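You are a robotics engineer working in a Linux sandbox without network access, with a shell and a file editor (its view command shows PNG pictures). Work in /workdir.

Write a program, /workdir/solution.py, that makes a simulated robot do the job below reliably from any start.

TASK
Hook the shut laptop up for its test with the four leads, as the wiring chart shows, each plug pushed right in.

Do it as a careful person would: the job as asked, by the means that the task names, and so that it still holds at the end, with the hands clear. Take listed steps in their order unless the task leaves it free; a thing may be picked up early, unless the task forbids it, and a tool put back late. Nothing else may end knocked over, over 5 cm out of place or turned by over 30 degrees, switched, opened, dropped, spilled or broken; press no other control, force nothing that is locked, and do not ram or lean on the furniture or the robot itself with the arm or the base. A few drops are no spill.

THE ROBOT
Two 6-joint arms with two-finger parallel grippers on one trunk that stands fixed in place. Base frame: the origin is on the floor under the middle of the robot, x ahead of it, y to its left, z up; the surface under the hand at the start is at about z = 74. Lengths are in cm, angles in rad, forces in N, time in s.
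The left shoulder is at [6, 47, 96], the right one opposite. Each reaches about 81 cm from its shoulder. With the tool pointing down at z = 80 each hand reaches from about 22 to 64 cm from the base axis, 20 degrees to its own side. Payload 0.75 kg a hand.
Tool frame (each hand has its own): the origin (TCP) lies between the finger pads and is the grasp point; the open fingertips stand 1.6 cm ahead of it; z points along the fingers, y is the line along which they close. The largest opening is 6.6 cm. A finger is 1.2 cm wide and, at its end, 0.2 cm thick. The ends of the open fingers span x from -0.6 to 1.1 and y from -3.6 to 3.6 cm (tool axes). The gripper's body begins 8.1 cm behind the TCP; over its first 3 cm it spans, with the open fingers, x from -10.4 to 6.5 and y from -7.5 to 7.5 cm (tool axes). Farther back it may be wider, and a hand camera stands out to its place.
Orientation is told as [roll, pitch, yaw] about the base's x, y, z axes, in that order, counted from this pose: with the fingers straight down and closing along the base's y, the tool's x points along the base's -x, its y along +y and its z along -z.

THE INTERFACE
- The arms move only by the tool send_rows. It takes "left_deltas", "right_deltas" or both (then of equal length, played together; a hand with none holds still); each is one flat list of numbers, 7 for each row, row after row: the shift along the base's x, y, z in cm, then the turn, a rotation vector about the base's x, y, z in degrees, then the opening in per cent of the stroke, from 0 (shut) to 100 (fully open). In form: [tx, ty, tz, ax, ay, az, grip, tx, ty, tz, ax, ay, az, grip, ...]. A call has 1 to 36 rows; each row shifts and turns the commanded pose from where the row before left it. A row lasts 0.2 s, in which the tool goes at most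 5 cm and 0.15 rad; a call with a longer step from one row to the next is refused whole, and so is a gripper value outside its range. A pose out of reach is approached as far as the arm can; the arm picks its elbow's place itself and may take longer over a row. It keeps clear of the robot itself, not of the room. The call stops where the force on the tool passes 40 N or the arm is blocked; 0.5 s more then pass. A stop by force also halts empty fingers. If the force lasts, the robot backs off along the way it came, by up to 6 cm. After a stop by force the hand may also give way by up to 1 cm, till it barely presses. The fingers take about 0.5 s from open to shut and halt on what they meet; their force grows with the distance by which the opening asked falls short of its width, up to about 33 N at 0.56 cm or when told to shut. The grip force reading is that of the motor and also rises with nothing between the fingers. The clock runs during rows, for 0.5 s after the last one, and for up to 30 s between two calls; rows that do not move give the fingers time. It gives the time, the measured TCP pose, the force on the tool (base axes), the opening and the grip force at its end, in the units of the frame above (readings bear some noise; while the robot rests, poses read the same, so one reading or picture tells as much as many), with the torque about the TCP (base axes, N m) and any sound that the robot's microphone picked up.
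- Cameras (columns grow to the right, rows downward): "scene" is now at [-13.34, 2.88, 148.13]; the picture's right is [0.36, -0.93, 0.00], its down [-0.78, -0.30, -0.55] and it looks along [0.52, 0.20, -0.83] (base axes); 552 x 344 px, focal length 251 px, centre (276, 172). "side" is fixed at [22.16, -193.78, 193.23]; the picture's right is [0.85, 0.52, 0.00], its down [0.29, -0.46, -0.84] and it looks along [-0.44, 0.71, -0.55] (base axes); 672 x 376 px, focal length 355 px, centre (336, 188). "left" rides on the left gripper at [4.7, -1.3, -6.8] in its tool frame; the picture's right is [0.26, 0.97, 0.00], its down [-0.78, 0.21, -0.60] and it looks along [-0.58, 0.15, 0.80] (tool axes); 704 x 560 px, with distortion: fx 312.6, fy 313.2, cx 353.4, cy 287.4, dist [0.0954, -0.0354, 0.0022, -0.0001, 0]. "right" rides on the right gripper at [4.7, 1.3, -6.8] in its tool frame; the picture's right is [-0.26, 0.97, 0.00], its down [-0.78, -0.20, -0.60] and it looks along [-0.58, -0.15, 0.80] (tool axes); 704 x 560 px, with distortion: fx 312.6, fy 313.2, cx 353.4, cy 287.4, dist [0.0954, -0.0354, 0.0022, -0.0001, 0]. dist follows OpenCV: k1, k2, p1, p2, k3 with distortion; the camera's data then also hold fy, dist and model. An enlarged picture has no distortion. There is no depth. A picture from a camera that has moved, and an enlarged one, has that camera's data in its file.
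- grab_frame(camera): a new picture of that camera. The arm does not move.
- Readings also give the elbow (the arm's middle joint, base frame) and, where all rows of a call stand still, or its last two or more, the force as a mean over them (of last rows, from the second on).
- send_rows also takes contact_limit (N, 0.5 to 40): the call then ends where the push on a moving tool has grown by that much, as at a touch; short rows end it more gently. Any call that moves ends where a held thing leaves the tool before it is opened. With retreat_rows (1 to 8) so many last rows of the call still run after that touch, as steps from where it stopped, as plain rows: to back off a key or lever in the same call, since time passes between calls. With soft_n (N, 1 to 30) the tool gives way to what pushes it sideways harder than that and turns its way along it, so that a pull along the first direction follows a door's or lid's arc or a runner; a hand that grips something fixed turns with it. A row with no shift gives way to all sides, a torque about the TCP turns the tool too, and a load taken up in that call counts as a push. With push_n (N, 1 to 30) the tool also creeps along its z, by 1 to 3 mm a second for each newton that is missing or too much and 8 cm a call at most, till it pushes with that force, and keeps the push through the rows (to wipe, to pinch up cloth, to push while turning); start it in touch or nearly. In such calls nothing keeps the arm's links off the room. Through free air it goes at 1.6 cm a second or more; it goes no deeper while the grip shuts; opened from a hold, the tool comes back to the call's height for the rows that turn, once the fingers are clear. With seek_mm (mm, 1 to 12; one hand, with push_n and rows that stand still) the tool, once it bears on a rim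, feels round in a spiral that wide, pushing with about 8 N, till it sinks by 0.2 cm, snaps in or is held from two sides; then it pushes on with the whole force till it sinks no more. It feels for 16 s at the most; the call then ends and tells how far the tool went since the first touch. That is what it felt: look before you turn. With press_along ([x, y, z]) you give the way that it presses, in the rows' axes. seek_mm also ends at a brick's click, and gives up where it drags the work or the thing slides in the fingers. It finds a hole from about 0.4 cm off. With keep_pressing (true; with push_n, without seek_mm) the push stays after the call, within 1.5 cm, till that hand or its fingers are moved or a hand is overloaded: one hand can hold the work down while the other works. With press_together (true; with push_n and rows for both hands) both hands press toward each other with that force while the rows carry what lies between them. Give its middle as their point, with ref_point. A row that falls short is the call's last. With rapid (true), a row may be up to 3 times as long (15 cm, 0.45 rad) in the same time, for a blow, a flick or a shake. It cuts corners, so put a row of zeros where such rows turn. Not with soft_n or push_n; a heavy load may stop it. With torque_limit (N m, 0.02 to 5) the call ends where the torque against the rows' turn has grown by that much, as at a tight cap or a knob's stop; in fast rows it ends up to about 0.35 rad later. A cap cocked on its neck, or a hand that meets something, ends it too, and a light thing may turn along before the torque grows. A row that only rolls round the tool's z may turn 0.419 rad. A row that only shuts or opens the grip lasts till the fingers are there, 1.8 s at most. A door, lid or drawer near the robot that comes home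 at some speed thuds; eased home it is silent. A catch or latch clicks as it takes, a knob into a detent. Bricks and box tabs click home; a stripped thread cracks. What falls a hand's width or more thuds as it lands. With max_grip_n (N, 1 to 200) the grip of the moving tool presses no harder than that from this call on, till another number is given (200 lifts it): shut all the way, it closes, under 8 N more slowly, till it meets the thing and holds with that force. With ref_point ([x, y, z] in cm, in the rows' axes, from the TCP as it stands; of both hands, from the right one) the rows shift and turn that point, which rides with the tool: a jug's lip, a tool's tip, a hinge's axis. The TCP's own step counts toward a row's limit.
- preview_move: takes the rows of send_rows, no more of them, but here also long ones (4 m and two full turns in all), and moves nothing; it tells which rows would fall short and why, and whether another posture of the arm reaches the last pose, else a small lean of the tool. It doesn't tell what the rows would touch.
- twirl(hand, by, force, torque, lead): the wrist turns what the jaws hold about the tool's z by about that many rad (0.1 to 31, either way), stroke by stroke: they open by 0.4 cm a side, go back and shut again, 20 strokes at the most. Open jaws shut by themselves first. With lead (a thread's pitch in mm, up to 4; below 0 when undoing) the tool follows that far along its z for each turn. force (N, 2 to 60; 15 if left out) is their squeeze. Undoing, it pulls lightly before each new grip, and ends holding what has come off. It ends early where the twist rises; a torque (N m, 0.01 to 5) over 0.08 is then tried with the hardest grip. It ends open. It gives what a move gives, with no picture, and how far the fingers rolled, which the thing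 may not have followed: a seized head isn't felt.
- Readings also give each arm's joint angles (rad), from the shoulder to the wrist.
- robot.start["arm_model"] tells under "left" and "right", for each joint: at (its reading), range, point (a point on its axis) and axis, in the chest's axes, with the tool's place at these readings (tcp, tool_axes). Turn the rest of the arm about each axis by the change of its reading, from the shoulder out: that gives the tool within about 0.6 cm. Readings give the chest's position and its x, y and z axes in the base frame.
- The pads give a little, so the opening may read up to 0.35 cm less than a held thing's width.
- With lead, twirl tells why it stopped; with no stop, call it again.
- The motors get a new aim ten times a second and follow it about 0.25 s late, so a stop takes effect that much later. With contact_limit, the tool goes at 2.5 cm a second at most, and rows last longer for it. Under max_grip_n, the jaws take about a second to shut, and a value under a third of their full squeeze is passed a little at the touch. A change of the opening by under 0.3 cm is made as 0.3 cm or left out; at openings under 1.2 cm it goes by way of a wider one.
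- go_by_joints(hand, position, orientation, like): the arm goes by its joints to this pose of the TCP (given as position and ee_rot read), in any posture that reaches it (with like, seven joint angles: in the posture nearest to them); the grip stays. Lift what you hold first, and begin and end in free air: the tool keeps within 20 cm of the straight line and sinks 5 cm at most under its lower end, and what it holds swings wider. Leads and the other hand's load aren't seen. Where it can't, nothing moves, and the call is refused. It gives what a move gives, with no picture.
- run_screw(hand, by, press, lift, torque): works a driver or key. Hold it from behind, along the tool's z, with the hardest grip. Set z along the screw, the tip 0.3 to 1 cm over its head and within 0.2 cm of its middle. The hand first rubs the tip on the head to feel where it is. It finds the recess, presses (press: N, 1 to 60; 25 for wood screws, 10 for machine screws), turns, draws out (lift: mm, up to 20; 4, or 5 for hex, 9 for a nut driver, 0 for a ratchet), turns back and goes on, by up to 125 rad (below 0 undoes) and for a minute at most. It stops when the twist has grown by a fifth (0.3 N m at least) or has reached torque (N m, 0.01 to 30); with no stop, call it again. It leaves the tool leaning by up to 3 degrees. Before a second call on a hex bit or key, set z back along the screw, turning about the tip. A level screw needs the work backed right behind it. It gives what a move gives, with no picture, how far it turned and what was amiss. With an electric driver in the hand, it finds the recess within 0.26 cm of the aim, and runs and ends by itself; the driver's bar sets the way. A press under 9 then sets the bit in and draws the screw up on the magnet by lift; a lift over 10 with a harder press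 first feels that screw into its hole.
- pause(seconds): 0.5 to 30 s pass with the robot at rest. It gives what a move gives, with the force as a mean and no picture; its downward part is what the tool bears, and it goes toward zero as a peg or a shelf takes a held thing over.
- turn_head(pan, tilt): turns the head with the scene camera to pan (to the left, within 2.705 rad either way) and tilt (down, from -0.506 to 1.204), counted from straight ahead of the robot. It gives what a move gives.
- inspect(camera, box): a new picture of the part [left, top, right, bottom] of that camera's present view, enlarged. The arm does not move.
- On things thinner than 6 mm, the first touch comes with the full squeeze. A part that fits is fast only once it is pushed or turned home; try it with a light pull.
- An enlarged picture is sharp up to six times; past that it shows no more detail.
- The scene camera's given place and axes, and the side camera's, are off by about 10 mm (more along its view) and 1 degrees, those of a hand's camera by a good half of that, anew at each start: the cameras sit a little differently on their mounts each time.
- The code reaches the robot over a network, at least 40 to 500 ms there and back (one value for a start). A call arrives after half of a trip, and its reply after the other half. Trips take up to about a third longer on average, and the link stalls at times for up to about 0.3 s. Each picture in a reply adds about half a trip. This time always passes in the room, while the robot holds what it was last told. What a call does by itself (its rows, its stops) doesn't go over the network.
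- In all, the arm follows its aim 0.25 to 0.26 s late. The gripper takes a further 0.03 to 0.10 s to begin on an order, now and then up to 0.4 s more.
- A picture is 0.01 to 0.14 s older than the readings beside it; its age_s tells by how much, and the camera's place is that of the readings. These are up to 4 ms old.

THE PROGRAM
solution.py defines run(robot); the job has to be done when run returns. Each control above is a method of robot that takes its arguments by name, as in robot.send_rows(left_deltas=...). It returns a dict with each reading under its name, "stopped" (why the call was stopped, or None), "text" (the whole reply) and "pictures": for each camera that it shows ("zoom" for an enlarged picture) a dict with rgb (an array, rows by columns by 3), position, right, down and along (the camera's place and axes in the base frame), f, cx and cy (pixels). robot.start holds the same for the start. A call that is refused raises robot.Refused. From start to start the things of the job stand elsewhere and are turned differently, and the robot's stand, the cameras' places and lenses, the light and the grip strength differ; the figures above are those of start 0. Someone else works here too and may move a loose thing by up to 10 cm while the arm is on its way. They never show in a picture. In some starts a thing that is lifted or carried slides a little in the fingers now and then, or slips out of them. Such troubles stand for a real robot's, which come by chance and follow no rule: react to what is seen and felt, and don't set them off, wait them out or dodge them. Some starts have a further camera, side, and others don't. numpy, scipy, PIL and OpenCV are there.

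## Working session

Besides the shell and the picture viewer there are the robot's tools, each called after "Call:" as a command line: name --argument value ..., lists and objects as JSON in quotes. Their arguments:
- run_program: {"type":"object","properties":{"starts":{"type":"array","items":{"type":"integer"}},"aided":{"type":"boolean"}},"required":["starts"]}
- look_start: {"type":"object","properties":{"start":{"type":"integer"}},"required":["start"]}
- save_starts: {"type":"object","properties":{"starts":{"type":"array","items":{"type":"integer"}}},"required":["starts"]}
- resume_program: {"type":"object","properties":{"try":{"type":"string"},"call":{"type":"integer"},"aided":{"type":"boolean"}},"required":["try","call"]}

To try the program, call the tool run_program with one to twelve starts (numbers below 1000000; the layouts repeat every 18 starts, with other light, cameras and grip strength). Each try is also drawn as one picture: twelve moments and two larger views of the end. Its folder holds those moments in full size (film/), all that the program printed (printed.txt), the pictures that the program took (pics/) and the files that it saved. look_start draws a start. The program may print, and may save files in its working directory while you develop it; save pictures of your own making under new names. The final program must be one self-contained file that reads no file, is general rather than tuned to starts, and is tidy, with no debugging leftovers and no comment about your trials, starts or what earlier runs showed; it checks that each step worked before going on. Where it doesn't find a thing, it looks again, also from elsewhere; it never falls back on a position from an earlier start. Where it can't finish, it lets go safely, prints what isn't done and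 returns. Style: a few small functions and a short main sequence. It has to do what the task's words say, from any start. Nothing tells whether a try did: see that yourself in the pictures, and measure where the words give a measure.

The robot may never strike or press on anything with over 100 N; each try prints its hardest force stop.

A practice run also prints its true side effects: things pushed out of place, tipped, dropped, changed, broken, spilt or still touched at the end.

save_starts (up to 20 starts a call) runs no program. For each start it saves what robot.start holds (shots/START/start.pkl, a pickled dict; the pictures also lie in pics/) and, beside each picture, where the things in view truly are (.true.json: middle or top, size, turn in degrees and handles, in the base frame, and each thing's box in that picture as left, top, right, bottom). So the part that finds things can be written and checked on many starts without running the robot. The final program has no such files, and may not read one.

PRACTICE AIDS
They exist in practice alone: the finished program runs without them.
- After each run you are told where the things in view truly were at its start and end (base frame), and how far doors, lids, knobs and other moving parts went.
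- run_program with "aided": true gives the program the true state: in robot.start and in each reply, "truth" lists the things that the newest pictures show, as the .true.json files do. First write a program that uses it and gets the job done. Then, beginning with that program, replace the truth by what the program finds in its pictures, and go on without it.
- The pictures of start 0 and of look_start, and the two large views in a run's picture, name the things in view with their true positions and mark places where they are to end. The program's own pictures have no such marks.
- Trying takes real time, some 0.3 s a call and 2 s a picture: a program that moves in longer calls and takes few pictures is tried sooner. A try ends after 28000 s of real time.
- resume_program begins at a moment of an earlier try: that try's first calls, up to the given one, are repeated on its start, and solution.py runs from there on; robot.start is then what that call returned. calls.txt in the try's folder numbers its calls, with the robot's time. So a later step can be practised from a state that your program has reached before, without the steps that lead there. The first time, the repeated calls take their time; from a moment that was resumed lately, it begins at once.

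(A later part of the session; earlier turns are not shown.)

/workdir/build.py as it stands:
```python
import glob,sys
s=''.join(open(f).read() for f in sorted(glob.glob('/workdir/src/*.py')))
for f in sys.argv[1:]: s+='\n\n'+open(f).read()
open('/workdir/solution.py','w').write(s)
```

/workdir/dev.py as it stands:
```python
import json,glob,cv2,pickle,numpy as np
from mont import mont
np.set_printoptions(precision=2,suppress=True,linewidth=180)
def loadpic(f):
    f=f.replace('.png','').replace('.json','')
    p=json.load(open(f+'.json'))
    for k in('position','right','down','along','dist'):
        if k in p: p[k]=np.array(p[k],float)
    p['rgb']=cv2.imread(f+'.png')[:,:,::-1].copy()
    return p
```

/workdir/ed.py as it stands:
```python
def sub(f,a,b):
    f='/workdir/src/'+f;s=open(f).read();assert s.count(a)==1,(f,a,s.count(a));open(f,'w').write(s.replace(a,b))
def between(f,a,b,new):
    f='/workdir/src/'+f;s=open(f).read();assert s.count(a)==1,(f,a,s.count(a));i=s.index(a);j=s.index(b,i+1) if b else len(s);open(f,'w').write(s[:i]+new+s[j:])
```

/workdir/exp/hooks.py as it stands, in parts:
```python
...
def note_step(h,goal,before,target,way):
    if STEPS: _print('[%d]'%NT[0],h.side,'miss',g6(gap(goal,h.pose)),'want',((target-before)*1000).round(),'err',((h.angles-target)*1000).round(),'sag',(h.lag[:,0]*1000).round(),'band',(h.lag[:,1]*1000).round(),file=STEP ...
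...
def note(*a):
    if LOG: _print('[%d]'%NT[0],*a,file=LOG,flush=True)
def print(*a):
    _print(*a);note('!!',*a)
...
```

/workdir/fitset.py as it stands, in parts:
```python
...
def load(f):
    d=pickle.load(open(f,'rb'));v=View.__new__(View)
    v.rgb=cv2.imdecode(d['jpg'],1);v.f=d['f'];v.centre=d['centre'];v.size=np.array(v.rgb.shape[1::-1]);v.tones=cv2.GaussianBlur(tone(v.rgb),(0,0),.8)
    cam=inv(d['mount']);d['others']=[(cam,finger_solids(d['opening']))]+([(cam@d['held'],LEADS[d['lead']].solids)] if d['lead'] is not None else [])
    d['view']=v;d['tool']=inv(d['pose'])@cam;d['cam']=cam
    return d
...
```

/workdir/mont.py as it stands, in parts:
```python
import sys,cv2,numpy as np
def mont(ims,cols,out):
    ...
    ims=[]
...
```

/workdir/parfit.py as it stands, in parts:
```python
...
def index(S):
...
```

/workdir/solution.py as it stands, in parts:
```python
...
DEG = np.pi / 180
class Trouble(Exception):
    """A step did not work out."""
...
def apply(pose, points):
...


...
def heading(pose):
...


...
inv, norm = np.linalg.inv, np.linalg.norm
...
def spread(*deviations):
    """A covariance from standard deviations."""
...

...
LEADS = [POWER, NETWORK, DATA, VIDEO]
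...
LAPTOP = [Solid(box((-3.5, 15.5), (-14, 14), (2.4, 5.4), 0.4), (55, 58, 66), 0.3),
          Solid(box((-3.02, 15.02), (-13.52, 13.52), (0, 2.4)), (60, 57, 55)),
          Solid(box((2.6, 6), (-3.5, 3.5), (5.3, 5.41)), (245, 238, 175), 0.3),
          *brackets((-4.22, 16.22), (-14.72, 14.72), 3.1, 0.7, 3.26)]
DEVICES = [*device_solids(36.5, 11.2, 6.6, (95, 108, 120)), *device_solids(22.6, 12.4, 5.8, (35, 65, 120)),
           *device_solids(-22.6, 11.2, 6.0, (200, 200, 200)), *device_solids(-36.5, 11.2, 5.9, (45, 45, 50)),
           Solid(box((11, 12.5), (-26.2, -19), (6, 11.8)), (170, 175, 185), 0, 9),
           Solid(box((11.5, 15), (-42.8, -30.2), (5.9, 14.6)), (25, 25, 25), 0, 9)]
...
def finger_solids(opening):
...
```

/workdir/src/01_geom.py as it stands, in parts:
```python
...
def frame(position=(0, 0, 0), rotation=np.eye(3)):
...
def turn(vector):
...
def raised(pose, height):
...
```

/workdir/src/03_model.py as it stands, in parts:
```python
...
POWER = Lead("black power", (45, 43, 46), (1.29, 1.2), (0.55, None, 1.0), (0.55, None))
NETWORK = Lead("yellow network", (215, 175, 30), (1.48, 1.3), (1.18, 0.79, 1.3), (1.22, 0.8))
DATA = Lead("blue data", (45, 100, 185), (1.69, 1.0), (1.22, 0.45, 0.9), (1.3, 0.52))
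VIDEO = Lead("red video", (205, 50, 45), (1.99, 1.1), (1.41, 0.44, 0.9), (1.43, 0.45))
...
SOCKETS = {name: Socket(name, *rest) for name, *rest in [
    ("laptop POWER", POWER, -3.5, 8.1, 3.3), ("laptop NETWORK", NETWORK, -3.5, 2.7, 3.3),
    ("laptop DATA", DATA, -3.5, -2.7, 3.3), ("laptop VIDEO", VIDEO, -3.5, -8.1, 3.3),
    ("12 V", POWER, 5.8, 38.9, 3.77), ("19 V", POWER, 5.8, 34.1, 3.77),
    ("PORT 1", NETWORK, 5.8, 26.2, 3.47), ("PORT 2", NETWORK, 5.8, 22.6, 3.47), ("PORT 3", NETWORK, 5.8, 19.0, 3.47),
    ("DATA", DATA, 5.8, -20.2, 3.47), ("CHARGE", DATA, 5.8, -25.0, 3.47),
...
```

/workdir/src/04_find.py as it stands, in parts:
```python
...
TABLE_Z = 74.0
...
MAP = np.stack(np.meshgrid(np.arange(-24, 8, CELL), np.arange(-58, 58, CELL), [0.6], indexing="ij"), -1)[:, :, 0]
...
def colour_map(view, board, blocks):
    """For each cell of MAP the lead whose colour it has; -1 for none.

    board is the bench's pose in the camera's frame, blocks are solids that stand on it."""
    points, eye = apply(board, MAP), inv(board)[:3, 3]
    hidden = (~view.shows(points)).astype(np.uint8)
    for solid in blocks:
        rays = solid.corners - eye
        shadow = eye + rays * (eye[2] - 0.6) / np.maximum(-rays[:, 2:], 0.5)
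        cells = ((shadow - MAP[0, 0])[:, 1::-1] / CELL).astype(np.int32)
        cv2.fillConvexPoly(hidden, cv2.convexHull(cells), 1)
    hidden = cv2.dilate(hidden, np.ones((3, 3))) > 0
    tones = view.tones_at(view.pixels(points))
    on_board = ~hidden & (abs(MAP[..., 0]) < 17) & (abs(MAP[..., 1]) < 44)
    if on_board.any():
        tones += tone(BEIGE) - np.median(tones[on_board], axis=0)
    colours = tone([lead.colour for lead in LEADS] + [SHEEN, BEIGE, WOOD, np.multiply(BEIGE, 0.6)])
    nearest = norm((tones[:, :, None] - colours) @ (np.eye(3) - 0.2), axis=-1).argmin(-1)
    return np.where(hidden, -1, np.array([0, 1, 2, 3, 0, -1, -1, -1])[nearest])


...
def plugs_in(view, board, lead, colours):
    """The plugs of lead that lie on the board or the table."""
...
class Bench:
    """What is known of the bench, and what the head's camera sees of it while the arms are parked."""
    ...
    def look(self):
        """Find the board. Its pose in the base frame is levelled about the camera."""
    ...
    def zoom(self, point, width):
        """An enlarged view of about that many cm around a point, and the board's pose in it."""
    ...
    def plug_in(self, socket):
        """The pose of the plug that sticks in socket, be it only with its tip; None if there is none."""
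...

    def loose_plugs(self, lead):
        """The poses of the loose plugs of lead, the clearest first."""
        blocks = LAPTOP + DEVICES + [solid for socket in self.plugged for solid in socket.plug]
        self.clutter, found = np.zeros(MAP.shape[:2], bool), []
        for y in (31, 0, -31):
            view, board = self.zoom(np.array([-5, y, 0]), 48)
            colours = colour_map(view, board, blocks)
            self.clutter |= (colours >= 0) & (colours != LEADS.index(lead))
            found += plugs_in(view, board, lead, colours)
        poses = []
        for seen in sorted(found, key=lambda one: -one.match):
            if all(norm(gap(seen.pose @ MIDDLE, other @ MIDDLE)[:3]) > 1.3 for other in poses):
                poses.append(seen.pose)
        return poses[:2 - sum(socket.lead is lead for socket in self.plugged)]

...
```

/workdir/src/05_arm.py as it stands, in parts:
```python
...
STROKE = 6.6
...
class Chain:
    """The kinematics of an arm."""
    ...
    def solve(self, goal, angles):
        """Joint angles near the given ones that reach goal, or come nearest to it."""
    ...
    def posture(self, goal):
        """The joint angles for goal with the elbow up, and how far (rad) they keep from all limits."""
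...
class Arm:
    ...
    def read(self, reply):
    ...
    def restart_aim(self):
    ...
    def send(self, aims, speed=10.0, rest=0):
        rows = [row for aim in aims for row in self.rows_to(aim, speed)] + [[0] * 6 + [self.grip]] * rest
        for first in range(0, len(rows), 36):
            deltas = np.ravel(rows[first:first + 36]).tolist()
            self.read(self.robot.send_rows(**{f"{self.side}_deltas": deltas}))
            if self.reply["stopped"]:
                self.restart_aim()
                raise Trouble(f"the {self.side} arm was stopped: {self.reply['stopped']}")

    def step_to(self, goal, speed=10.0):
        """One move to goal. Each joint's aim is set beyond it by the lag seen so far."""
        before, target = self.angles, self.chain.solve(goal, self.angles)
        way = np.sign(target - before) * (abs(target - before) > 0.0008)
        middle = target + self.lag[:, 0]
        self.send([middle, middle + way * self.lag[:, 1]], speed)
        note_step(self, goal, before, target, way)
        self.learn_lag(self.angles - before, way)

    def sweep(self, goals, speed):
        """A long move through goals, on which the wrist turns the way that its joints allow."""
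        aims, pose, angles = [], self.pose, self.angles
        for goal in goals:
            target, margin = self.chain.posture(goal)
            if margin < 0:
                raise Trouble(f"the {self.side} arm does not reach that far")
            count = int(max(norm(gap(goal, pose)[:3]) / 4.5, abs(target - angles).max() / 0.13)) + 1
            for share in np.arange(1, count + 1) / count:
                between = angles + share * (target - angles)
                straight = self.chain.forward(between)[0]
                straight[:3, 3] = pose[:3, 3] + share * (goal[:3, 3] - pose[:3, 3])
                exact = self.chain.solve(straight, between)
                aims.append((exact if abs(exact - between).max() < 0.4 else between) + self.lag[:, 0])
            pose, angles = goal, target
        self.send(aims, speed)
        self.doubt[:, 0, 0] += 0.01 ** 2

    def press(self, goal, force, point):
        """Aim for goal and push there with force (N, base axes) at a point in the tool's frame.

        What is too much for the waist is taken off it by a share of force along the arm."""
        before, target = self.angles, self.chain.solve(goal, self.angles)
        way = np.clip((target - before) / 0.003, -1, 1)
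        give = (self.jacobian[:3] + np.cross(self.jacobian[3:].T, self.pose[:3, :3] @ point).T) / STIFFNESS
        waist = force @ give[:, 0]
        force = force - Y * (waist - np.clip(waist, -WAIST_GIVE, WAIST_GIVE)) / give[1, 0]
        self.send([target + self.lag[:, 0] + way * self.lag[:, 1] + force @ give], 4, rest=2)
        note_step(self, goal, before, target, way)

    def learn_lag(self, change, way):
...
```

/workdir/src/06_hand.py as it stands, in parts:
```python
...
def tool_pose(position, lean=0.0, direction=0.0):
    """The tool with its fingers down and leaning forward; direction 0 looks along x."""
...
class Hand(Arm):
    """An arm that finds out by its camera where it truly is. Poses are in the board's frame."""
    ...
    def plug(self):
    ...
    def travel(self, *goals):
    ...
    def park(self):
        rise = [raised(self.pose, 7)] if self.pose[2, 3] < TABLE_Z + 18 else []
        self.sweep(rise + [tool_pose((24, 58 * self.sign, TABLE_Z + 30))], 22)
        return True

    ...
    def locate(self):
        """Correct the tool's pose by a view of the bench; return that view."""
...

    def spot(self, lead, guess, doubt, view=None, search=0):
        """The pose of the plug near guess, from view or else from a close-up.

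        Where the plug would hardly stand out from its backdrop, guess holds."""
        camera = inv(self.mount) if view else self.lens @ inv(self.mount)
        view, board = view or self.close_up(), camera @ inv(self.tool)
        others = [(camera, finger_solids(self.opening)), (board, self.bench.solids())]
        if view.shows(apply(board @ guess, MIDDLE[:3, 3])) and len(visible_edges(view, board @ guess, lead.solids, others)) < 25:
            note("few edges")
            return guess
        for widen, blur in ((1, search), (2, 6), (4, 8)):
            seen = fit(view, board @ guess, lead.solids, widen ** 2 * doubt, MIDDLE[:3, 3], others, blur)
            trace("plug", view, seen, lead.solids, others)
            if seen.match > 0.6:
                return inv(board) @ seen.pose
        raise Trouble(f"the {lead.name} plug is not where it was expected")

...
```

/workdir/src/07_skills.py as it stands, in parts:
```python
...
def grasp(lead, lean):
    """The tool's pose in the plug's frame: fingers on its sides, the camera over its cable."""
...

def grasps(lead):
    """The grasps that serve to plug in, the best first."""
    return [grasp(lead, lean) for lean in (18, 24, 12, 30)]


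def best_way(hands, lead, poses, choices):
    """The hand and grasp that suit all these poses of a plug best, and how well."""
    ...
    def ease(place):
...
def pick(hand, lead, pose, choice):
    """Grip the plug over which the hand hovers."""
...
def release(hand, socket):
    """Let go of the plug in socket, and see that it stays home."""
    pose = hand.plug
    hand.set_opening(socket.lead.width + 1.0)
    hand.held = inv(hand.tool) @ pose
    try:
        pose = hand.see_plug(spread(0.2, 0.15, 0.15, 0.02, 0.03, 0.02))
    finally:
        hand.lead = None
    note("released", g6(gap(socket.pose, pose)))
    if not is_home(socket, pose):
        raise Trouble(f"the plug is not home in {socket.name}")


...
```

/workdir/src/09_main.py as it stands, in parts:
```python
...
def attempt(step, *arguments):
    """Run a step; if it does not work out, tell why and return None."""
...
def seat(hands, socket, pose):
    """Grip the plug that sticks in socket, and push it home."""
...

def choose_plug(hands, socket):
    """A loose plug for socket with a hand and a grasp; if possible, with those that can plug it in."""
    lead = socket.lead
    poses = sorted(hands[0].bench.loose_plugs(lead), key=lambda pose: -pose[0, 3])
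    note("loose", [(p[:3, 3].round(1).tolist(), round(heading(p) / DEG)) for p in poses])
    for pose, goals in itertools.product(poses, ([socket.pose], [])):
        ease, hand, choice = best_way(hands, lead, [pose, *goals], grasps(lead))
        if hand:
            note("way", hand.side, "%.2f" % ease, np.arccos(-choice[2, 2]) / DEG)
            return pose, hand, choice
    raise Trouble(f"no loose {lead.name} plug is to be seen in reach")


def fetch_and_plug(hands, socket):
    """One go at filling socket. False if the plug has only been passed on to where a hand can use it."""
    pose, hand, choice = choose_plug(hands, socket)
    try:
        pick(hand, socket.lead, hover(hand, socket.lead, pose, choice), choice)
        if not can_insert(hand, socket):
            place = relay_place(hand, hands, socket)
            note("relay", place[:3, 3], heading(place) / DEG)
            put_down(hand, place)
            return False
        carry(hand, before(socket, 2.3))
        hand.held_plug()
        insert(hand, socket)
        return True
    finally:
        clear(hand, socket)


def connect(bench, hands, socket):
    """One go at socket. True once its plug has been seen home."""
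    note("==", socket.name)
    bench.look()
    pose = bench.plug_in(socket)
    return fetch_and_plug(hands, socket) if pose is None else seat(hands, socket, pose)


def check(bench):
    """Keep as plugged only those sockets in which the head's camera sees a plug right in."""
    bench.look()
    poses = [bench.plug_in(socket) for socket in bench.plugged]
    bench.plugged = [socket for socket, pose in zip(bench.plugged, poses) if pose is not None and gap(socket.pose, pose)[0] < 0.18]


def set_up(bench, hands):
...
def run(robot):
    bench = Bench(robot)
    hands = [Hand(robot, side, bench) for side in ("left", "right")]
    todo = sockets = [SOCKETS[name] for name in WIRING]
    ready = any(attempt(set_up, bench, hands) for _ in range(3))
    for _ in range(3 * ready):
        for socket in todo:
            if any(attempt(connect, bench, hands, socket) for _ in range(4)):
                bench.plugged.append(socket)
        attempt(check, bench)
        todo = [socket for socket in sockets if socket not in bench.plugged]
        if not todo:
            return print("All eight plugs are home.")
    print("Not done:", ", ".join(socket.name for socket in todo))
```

```bash
cd /workdir && cat devlib.py summ.py ed.py && sed -i 's/_print(/print(/' t17.py && ls runs | tail -20 && ls runs/020_start0 | head -5 && ls runs/020_start0/pics | head -20
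```

```text
import glob
for f in sorted(glob.glob('/workdir/src/*.py')): exec(open(f).read())
exec(open('/workdir/exp/hooks.py').read());SAVE[0]=False
from dev import *
def draw(view,pose,solids,others=(),im=None):
    if im is None: im=(255*(view.rgb[:,:,::-1]/255.)**.7).astype(np.uint8).copy()
    edges=visible_edges(view,pose,solids,others)
    if len(edges):
        _,off,cl=find_steps(view,pose,edges,3)
        for (u,v),o,c in zip(view.pixels(apply(pose,edges[:,:3])),off,cl):
            im[int(round(v)),int(round(u))]=(0,255,0) if abs(o)<2 and c>.15 else (0,0,255)
    return im
import sys,re,glob
for d in sys.argv[1:]:
    L=open(d+'/log.txt').read().splitlines();print('#####',d,L[0][4:40]);cur=''
    for l in L[1:]:
        n,_,t=l.partition(' ');w=t.split()
        if not w: continue
        if w[0]=='==':
            if cur and 'no loose' not in cur: print(cur)
            cur='%s %s:'%(n,t[3:]);nl=0
        elif w[0]=='way': cur+=' %s %s/%d'%(w[1][0].upper(),w[2],round(float(w[3])))
        elif w[0]=='line': nl+=1
        elif w[0]=='push':
            if nl: cur+=' L%d'%nl;nl=0
            m=re.match(r'push \[(.*?)\] (\S+) \[(.*?)\|',t);F=[float(x) for x in m[1].split()];v=[float(x) for x in m[3].split()]
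            lat=(v[1]**2+v[2]**2)**.5
            cur+=' %g%s:%s%s%s'%(F[0],'~' if F[0]==2 else '',m[2].replace('0.','.'),'(%d,%d)'%(v[1]*100,v[2]*100) if lat>.09 else '','*' if 'snap' in t else '')
        elif w[0]=='released': cur+=' => '+t[10:15]
        elif w[0]=='held':
            v=[float(x) for x in re.findall(r'-?\d+\.\d+',t.split('[')[1])]
            if max(map(abs,v[:3]))>.25 or max(map(abs,v[3:]))>3: cur+=' {%s}'%t
        elif w[0]=='socket':
            m=re.match(r'socket (.*) (\d\.\d\d) \[(.{5})',t)
            if .4<float(m[2])<.8 or float(m[2])>.8 and abs(float(m[3]))>.1: cur+=' <%s %s %s>'%(m[1].replace('laptop ','l'),m[2],m[3].strip())
        elif w[0] in('!!','relay','seat','board','slid','few'): cur+=' {%s %s}'%(n,t[:60])
        elif w[0]=='locate' and float(w[1])<.6: cur+=' {%s loc %s}'%(n,w[1])
        elif w[0]=='plug' and float(w[2])<.6: cur+=' {%s pm %s}'%(n,w[2])
    print(cur)
def sub(f,a,b):
    f='/workdir/src/'+f;s=open(f).read();assert s.count(a)==1,(f,a,s.count(a));open(f,'w').write(s.replace(a,b))
def between(f,a,b,new):
    f='/workdir/src/'+f;s=open(f).read();assert s.count(a)==1,(f,a,s.count(a));i=s.index(a);j=s.index(b,i+1) if b else len(s);open(f,'w').write(s[:i]+new+s[j:])
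014_start0
014_start11
014_start5
015_start5
016_start0
016_start11
016_start3
017_start0
018_start0
019_start0
020_start0
020_start10
020_start11
020_start3
021_start1
021_start10
021_start12
021_start14
021_start2
021_start8
calls.txt
film
film.png
log.txt
pics
000_left.json
000_left.png
000_right.json
000_right.png
000_scene.json
000_scene.png
000_side.json
000_side.png
005_scene.json
005_scene.png
009_left.json
009_left.png
010_zoom.json
010_zoom.png
011_left.json
011_left.png
016_right.json
016_right.png
017_zoom.json
017_zoom.png
```

```bash
cd /workdir && export OMP_NUM_THREADS=1; (timeout 500 python3 t17.py runs/021_start{2,8,10,14,12} > o1.txt 2>&1 & timeout 500 python3 t17.py runs/021_start1 runs/020_start{0,3,10,11} > o2.txt 2>&1; wait); cat o1.txt o2.txt; ls runs/020_start0/pics/*.png | sed 's/.*pics.//; s/.png//' | head -60 | tr '\n' ' '
```

```text
Traceback (most recent call last):
  File "/workdir/t17.py", line 30, in <module>
    if not same or low: print(d[5:],k,n,'%.1fs'%(time.time()-t0),'' if same else ('OLD',old,'NEW',new),low,flush=True)
                        ~~~~~^^^^^^^^^^^^^^^^^^^^^^^^^^^^^^^^^^^^^^^^^^^^^^^^^^^^^^^^^^^^^^^^^^^^^^^^^^^^^^^^^^^^^^^^^
TypeError: print() got an unexpected keyword argument 'flush'
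000_left 000_right 000_scene 000_side 005_scene 009_left 010_zoom 011_left 016_right 017_zoom 018_right 022_scene 023_zoom 024_zoom 025_zoom 026_zoom 030_left 033_left 036_left 038_left 040_left 043_left 044_zoom 048_left 049_zoom 051_left 052_zoom 059_left 060_zoom 066_left 067_zoom 069_left 070_zoom 073_left 074_zoom 076_left 077_zoom 079_left 080_zoom 083_left 084_zoom 087_scene 088_zoom 089_zoom 090_zoom 091_zoom 095_left 099_left 103_left 105_left 107_left 108_zoom 112_left 113_zoom 115_left 116_zoom 121_left 122_zoom 126_left 127_zoom 
```

```bash
cd /workdir && export OMP_NUM_THREADS=1; sed -i 's/,flush=True)/)/' t17.py; echo "    print(d,len(ks),len(cases))" >> t17.py; (timeout 500 python3 -u t17.py runs/021_start{2,8,10,14,12} > o1.txt 2>&1 & timeout 500 python3 -u t17.py runs/021_start1 runs/020_start{0,3,10,11} > o2.txt 2>&1; wait); cat o1.txt o2.txt
```

```text
021_start2 23 19 V 5.5s ('OLD', [], 'NEW', [([-8.7, 15.0, 0.6], -89), ([-13.9, 15.0, 0.6], -89)]) []
021_start2 51 laptop POWER 5.2s ('OLD', [], 'NEW', [([-8.7, 15.0, 0.6], -89), ([-13.8, 15.0, 0.6], -90)]) []
021_start2 483 19 V 6.4s ('OLD', [], 'NEW', [([-13.8, 15.0, 0.6], -89), ([-9.0, 15.0, 0.6], -89)]) []
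021_start2 507 laptop POWER 6.6s ('OLD', [], 'NEW', [([-13.8, 15.0, 0.6], -89), ([-9.0, 15.0, 0.6], -89)]) []
021_start2 539 19 V 6.3s ('OLD', [], 'NEW', [([-13.8, 15.0, 0.6], -89), ([-9.0, 15.0, 0.6], -89)]) []
021_start2 563 laptop POWER 6.1s ('OLD', [], 'NEW', [([-13.8, 15.0, 0.6], -89), ([-9.0, 15.0, 0.6], -89)]) []
runs/021_start2 30 30
021_start8 158 laptop POWER 3.9s ('OLD', [([-14.1, 10.1, 0.6], 131)], 'NEW', [([-12.2, 8.0, 0.6], -48)]) []
021_start8 173 laptop POWER 4.1s ('OLD', [([-13.9, 10.1, 0.6], 129)], 'NEW', [([-12.1, 8.0, 0.6], -49)]) []
021_start8 191 laptop POWER 3.8s ('OLD', [([-14.0, 10.1, 0.6], 130)], 'NEW', [([-11.9, 8.0, 0.6], -48)]) []
021_start8 729 laptop POWER 4.2s ('OLD', [([-14.1, 10.1, 0.6], 128)], 'NEW', [([-12.1, 8.0, 0.6], -50)]) []
runs/021_start8 20 20
runs/021_start10 9 9
runs/021_start14 8 8
runs/021_start12 9 9
runs/021_start1 8 8
runs/020_start0 8 8
runs/020_start3 9 9
runs/020_start10 11 11
runs/020_start11 8 8
```

```bash
cd /workdir && cp -r src src_021 && cat > e1.py <<'EOF'
from ed import *
sub('04_find.py','''    board is the bench's pose in the camera's frame, blocks are solids that stand on it."""''','''    board is the bench's pose in the camera's frame, blocks are the corners of things that hide it."""''')
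sub('04_find.py','''    for solid in blocks:
        rays = solid.corners - eye
''','''    for corners in blocks:
        rays = corners - eye
''')
between('04_find.py','''    def loose_plugs(self, lead):''','''        poses = []''','''    def survey(self):
        """Views of where the leads lie, each with the board's pose in it and with what else is in the way."""
        return [(*self.zoom(np.array([-5, y, 0]), 48), []) for y in (31, 0, -31)]

    def loose_plugs(self, lead, sights):
        """The poses of the loose plugs of lead that a survey shows, the clearest first."""
        blocks = LAPTOP + DEVICES + [solid for socket in self.plugged for solid in socket.plug]
        self.clutter, found = np.zeros(MAP.shape[:2], bool), []
        for view, board, in_the_way in sights:
            colours = colour_map(view, board, [solid.corners for solid in blocks] + in_the_way)
            self.clutter |= (colours >= 0) & (colours != LEADS.index(lead))
            found += plugs_in(view, board, lead, colours)
''')
sub('06_hand.py','''    def spot(self, lead, guess, doubt, view=None, search=0):''','''    def survey(self):
        """Like the survey of the bench, but from close above this hand's half of it."""
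        sights = []
        for y in (40, 27, 14, 1):
            places = [tool_pose((x, y * self.sign, 17)) for x in (-13, -17, -9, -5)]
            for place in [place for place in places if self.ease(place, STROKE) > 0.05][:1]:
                self.travel(place)
                view, fingers = self.locate(), finger_solids(self.opening)
                sights.append((view, inv(self.tool @ self.mount), [apply(self.tool, solid.corners) for solid in fingers]))
        self.park()
        return sights

    def spot(self, lead, guess, doubt, view=None, search=0):''')
sub('05_arm.py','''            self.read(self.robot.send_rows(**{f"{self.side}_deltas": deltas}))
''','''            try:
                self.read(self.robot.send_rows(**{f"{self.side}_deltas": deltas}))
            except self.robot.Refused as refusal:
                self.restart_aim()
                raise Trouble(f"the {self.side} arm refused a move: {refusal}") from refusal
''')
sub('07_skills.py','''def grasps(lead):
    """The grasps that serve to plug in, the best first."""
    return [grasp(lead, lean) for lean in (18, 24, 12, 30)]
''','''def grasps(lead, *more_leans):
    """The grasps that serve to plug in, the best first."""
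    return [grasp(lead, lean) for lean in (18, 24, 12, 30, *more_leans)]
''')
sub('07_skills.py','spread(0.2, 0.15, 0.15, 0.02, 0.03, 0.02))','spread(0.2, 0.15, 0.22, 0.02, 0.03, 0.02))')
between('09_main.py','def choose_plug(hands, socket):','''    try:
        pick(hand, socket.lead, hover''','''def choose_plug(hands, socket, poses):
    """One of the loose plugs at poses with a hand and a grasp; if possible, with those that can plug it in."""
    lead = socket.lead
    note("loose", [(p[:3, 3].round(1).tolist(), round(heading(p) / DEG)) for p in poses])
    for pose in sorted(poses, key=lambda pose: -pose[0, 3]):
        for stations, choices in (([pose, socket.pose], grasps(lead)), ([pose], grasps(lead, 4))):
            _, hand, choice = best_way(hands, lead, stations, choices)
            if hand:
                note("way", hand.side, "%.2f" % _, np.arccos(-choice[2, 2]) / DEG)
                return pose, hand, choice
    raise Trouble(f"no loose {lead.name} plug is to be seen in reach")


def fetch_and_plug(hands, socket, poses):
    """One go with a loose plug. False if it has only been passed on to where a hand can use it."""
    pose, hand, choice = choose_plug(hands, socket, poses)
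''')
between('09_main.py','def connect(bench, hands, socket):','def check(bench):','''def one_go(bench, hands, socket, lookouts):
    """True once a plug has been seen home in socket. lookouts search for a loose one."""
    note("==", socket.name)
    bench.look()
    pose = bench.plug_in(socket)
    if pose is not None:
        return seat(hands, socket, pose)
    sights = [sight for lookout in lookouts for sight in lookout.survey()]
    return fetch_and_plug(hands, socket, bench.loose_plugs(socket.lead, sights))


def connect(bench, hands, socket):
    """Some goes at socket, the last ones after a search with the hands' cameras."""
    return any(attempt(one_go, bench, hands, socket, lookouts) for lookouts in 3 * [[bench]] + 2 * [hands])


''')
sub('09_main.py','if any(attempt(connect, bench, hands, socket) for _ in range(4)):','if connect(bench, hands, socket):')
EOF
python3 e1.py && python3 build.py exp/hooks.py && python3 -c "import ast;ast.parse(open('solution.py').read())"; ls exp
```

```text
e1.py
e2.py
e3.py
e4.py
e5.py
e6.py
e6h.py
hooks.py
m0.py
```

```bash
cd /workdir && cat > exp/e7.py <<'EOF'

def run(robot):
    bench = Bench(robot)
    hands = [Hand(robot, side, bench) for side in ("left", "right")]
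    set_up(bench, hands)
    bench.look()
    for lookouts in ([bench], hands):
        sights = [s for l in lookouts for s in l.survey()]
        for lead in LEADS:
            print(len(sights), lead.name, [(p[:3, 3].round(1).tolist(), round(heading(p) / DEG)) for p in bench.loose_plugs(lead, sights)])
EOF
python3 build.py exp/hooks.py exp/e7.py
```

```text
(no output)
```

Call:
run_program --starts '[4,13]' --aided true

```text
start 4: the program ran to its end; ended at 81 s after 47 calls; force stops 0; side effects: none; picture: runs/022_start4/film.png
truly, at the start (base frame, cm): black power lead middle [29.0, 32.0, 75.1]; black power plug middle [31.4, 17.2, 75.4], turned 180.0 degrees; black power plug middle [26.4, 17.3, 75.4], turned 180.0 degrees; yellow network lead middle [38.4, 33.6, 75.1]; yellow network plug middle [40.8, 20.5, 75.4], turned 180.0 degrees; yellow network plug middle [35.8, 20.5, 75.4], turned 180.0 degrees; blue data lead middle [38.0, -32.1, 75.0]; blue data plug middle [40.6, -19.2, 75.3], turned 0.0 degrees; blue data plug middle [35.6, -19.2, 75.3], turned 0.0 degrees; red video lead middle [28.7, -30.3, 75.0]; red video plug middle [31.2, -15.7, 75.3], turned 0.0 degrees; red video plug middle [26.2, -15.6, 75.3], turned 0.0 degrees; network switch middle [50.9, 23.3, 77.7], turned -90.0 degrees; shut laptop middle [46.0, 0.7, 78.7], turned -90.0 degrees; beige work board middle [40.0, 0.8, 76.0], turned -90.0 degrees; wiring chart middle [64.4, 9.0, 88.7], turned -90.0 degrees
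truly, at the end (base frame, cm): black power lead middle [29.0, 32.0, 75.1]; black power plug middle [31.4, 17.2, 75.4], turned 180.0 degrees; black power plug middle [26.4, 17.3, 75.4], turned 180.0 degrees; yellow network lead middle [38.4, 33.6, 75.1]; yellow network plug middle [40.8, 20.5, 75.4], turned 180.0 degrees; yellow network plug middle [35.8, 20.5, 75.4], turned 180.0 degrees; blue data lead middle [38.0, -32.1, 75.0]; blue data plug middle [40.6, -19.2, 75.3], turned 0.0 degrees; blue data plug middle [35.6, -19.2, 75.3], turned 0.0 degrees; red video lead middle [28.7, -30.3, 75.0]; red video plug middle [31.2, -15.7, 75.3], turned 0.0 degrees; red video plug middle [26.2, -15.6, 75.3], turned 0.0 degrees; power unit middle [51.0, 37.2, 78.1], turned -90.0 degrees; test monitor middle [50.6, -35.8, 82.1], turned -90.0 degrees
3 black power [([-13.8, 15.0, 0.6], -90), ([-8.7, 15.0, 0.6], -90)]
3 yellow network [([-4.3, 18.5, 0.6], -89), ([0.7, 18.5, 0.6], -90)]
3 blue data [([0.6, -18.4, 0.5], 89), ([-4.5, -18.4, 0.5], 90)]
3 red video [([-8.9, -14.9, 0.5], 89), ([-14.0, -14.9, 0.6], 90)]
8 black power [([-13.7, 15.0, 0.6], -90), ([-8.7, 15.1, 0.6], -90)]
8 yellow network [([0.7, 18.6, 0.6], -88), ([-4.3, 18.6, 0.6], -91)]
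8 blue data [([-4.5, -18.8, 0.5], 90), ([0.7, -18.5, 0.5], 89)]
8 red video [([-13.7, -15.0, 0.5], 90), ([-8.7, -15.0, 0.5], 90)]

start 13: the program crashed; ended at 84 s after 46 calls; force stops 0; side effects: none; picture: runs/022_start13/film.png
truly, at the start (base frame, cm): black power lead middle [39.1, 33.6, 75.1]; black power plug middle [41.7, 18.9, 75.4], turned -180.0 degrees; black power plug middle [36.7, 18.8, 75.4], turned -180.0 degrees; yellow network lead middle [48.5, 35.4, 75.1]; yellow network plug middle [51.1, 22.2, 75.4], turned -180.0 degrees; yellow network plug middle [46.1, 22.2, 75.4], turned -180.0 degrees; blue data lead middle [48.9, -30.4, 75.0]; blue data plug middle [51.3, -17.5, 75.3], turned 0.0 degrees; blue data plug middle [46.3, -17.5, 75.3], turned 0.0 degrees; red video lead middle [39.5, -28.7, 75.0]; red video plug middle [41.9, -14.0, 75.3], turned 0.0 degrees; red video plug middle [36.9, -14.0, 75.3], turned 0.0 degrees; shut laptop middle [56.5, 2.5, 78.7], turned -90.0 degrees; beige work board middle [50.5, 2.5, 76.0], turned -90.0 degrees; network switch middle [61.2, 25.1, 77.7], turned -90.0 degrees; drive dock middle [61.4, -20.1, 80.7], turned -90.0 degrees
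truly, at the end (base frame, cm): black power lead middle [39.1, 33.6, 75.1]; black power plug middle [41.7, 18.9, 75.4], turned -180.0 degrees; black power plug middle [36.7, 18.8, 75.4], turned -180.0 degrees; yellow network lead middle [48.5, 35.4, 75.1]; yellow network plug middle [51.1, 22.2, 75.4], turned -180.0 degrees; yellow network plug middle [46.1, 22.2, 75.4], turned -180.0 degrees; blue data lead middle [48.9, -30.4, 75.0]; blue data plug middle [51.3, -17.5, 75.3], turned 0.0 degrees; blue data plug middle [46.3, -17.5, 75.3], turned 0.0 degrees; red video lead middle [39.5, -28.7, 75.0]; red video plug middle [41.9, -14.0, 75.3], turned 0.0 degrees; red video plug middle [36.9, -14.0, 75.3], turned 0.0 degrees; beige work board middle [50.5, 2.5, 76.0], turned -90.0 degrees; shut laptop middle [56.5, 2.5, 78.7], turned -90.0 degrees; drive dock middle [61.4, -20.1, 80.7], turned -90.0 degrees; wiring chart middle [74.0, 0.0, 88.7], turned -90.0 degrees
3 black power [([-14.0, 15.0, 0.6], -89), ([-8.9, 15.0, 0.6], -90)]
3 yellow network [([-4.3, 18.6, 0.6], -90), ([0.8, 18.5, 0.6], -87)]
3 blue data [([-4.3, -18.5, 0.5], 89), ([0.6, -18.4, 0.5], 89)]
3 red video [([-8.7, -15.0, 0.5], 89), ([-13.7, -15.0, 0.5], 90)]
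Traceback (most recent call last):
  File "solution.py", line 1254, in run
    sights = [s for l in lookouts for s in l.survey()]
                                           ~~~~~~~~^^
  File "solution.py", line 839, in survey
    self.park()
    ~~~~~~~~~^^
  File "solution.py", line 784, in park
    self.sweep(rise + [tool_pose((24, 58 * self.sign, TABLE_Z + 30))], 22)
    ~~~~~~~~~~^^^^^^^^^^^^^^^^^^^^^^^^^^^^^^^^^^^^^^^^^^^^^^^^^^^^^^^^^^^^
  File "solution.py", line 650, in sweep
    raise Trouble(f"the {self.side} arm does not reach that far")
<run_path>.Trouble: the right arm does not reach that far
```

```bash
cd /workdir && cat t10.py; cat dev.py | head -40
```

```text
import glob,pickle,json
for f in sorted(glob.glob('src/*.py')): exec(open(f).read())
def grip_pose(lead,lean):
    t=tool_pose((0,0,0),lean);a=t[:3,:3]@(0.68,0,1.7)
    t[:3,3]=np.array([-2.05,0,-lead.height/2+.17])-a
    return t
for st in range(18):
    start=pickle.load(open(f'shots/{st}/start.pkl','rb'))
    c=[t for t in json.load(open(f'shots/{st}/pics/000_scene.true.json'))['things'] if t['name']=='shut laptop'][0]['centre']
    B=frame((c[0]-6,c[1],74.8));C={h:Chain(start,h) for h in('left','right')}
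    o='%2d (%4.1f %5.1f)'%(st,c[0]-6,c[1])
    for lead,xs,y,so in((POWER,(-8.7,-13.7),15,('19 V','laptop POWER')),(NETWORK,(.7,-4.3),18.5,('PORT 2','laptop NETWORK')),(DATA,(.7,-4.3),-18.5,('DATA','laptop DATA')),(VIDEO,(-8.7,-13.7),-15,('IN 2','laptop VIDEO'))):
        G=grip_pose(lead,18*DEG);h,k=('left','right')[::int(np.sign(y))]
        m=lambda h,p:C[h].posture(B@p@G)[1]
        o+=' |'+' '.join('%4.1f'%m(h,frame((x,y,.6),turn(-np.sign(y)*Z*np.pi/2))) for x in xs)+' > '+' '.join('%4.1f'%m(h,SOCKETS[s].pose) for s in so)+' (%4.1f)'%m(k,SOCKETS[so[1]].pose)
    print(o)
import json,glob,cv2,pickle,numpy as np
from mont import mont
np.set_printoptions(precision=2,suppress=True,linewidth=180)
def loadpic(f):
    f=f.replace('.png','').replace('.json','')
    p=json.load(open(f+'.json'))
    for k in('position','right','down','along','dist'):
        if k in p: p[k]=np.array(p[k],float)
    p['rgb']=cv2.imread(f+'.png')[:,:,::-1].copy()
    return p
```

```bash
cd /workdir && cat > t18.py <<'EOF'
from devlib import *
for st in (0,2,3,8,10,12,13,14):
    start=pickle.load(open(f'shots/{st}/start.pkl','rb'))
    c=[t for t in json.load(open(f'shots/{st}/pics/000_scene.true.json'))['things'] if t['name']=='shut laptop'][0]['centre']
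    B=frame((c[0]-6,c[1],74.8));C={h:Chain(start,h) for h in('left','right')}
    o='%2d (%4.1f %5.1f)'%(st,c[0]-6,c[1])
    for lead,xs,y,so in((POWER,(-8.7,-13.7),15,('19 V','laptop POWER')),(NETWORK,(.7,-4.3),18.5,('PORT 2','laptop NETWORK')),(DATA,(.7,-4.3),-18.5,('DATA','laptop DATA')),(VIDEO,(-8.7,-13.7),-15,('IN 2','laptop VIDEO'))):
        G=grasp(lead,18);h,k=('left','right')[::int(np.sign(y))]
        def m(h,p):
            v=[C[h].posture(B@raised(p,d)@G)[1] for d in (0,3,7,11)]
            return 'ok' if min(v)>.1 else 'NO' if v[0]<.06 else '/'.join('%.2f'%x for x in v)
        o+=' |'+' '.join(m(h,frame((x,y,.6),turn(-np.sign(y)*Z*np.pi/2))) for x in xs)+' > '+' '.join(m(h,SOCKETS[s].pose) for s in so)+' (%s)'%m(k,SOCKETS[so[1]].pose)
    print(o)
EOF
python3 t18.py
```

```text
 0 (40.8  10.0) |ok ok > ok ok (NO) |ok ok > ok ok (NO) |ok ok > ok 0.11/0.14/0.17/0.07 (ok) |ok ok > ok ok (ok)
 2 (39.4   6.4) |ok ok > ok ok (NO) |ok ok > ok ok (NO) |ok ok > ok ok (ok) |ok ok > ok ok (ok)
 3 (49.5  12.7) |ok ok > ok ok (NO) |ok ok > ok ok (NO) |ok ok > ok NO (ok) |ok ok > ok NO (ok)
 8 (54.5 -10.9) |ok ok > ok NO (ok) |ok ok > ok NO (ok) |ok ok > ok ok (NO) |ok ok > ok ok (NO)
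10 (55.4  -5.1) |ok ok > ok ok (NO) |ok ok > ok NO (ok) |ok ok > ok ok (NO) |ok ok > ok ok (NO)
12 (50.1 -12.5) |ok ok > ok NO (ok) |ok ok > ok NO (ok) |ok ok > ok ok (NO) |ok ok > ok ok (NO)
13 (50.5   2.5) |ok ok > ok ok (NO) |ok ok > ok ok (NO) |ok ok > ok ok (ok) |ok ok > ok ok (NO)
14 (54.3  -3.4) |ok ok > ok ok (NO) |ok ok > ok NO (0.11/0.14/0.16/-1.00) |ok ok > ok ok (NO) |ok ok > ok ok (NO)
```

```bash
cd /workdir && cat > e1.py <<'EOF'
from ed import *
sub('05_arm.py','''        """A long move through goals, on which the wrist turns the way that its joints allow."""
        aims, pose, angles = [], self.pose, self.angles
        for goal in goals:
            target, margin = self.chain.posture(goal)
            if margin < 0:
                raise Trouble(f"the {self.side} arm does not reach that far")
''','''        """A long move through those goals that are in reach; the wrist turns the way that its joints allow."""
        if self.chain.posture(goals[-1])[1] < 0:
            raise Trouble(f"the {self.side} arm does not reach that far")
        aims, pose, angles = [], self.pose, self.angles
        for goal in goals:
            target, margin = self.chain.posture(goal)
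            if margin < 0:
                continue
''')
sub('06_hand.py','''        rise = [raised(self.pose, 7)] if self.pose[2, 3] < TABLE_Z + 18 else []
''','''        rise = [raised(self.pose, height) for height in (3.5, 7) if self.pose[2, 3] < TABLE_Z + 16]
''')
sub('05_arm.py','''        before, target = self.angles, self.chain.solve(goal, self.angles)
        way = np.clip((target - before) / 0.003, -1, 1)
''','''        target = self.chain.solve(goal, self.angles)
        way = np.clip((target - self.angles) / 0.003, -1, 1)
''')
sub('05_arm.py','''force @ give], 4, rest=2)
        note_step(self, goal, before, target, way)
''','''force @ give], 4, rest=2)
''')
EOF
python3 e1.py && python3 build.py exp/hooks.py
```

```text
(no output)
```

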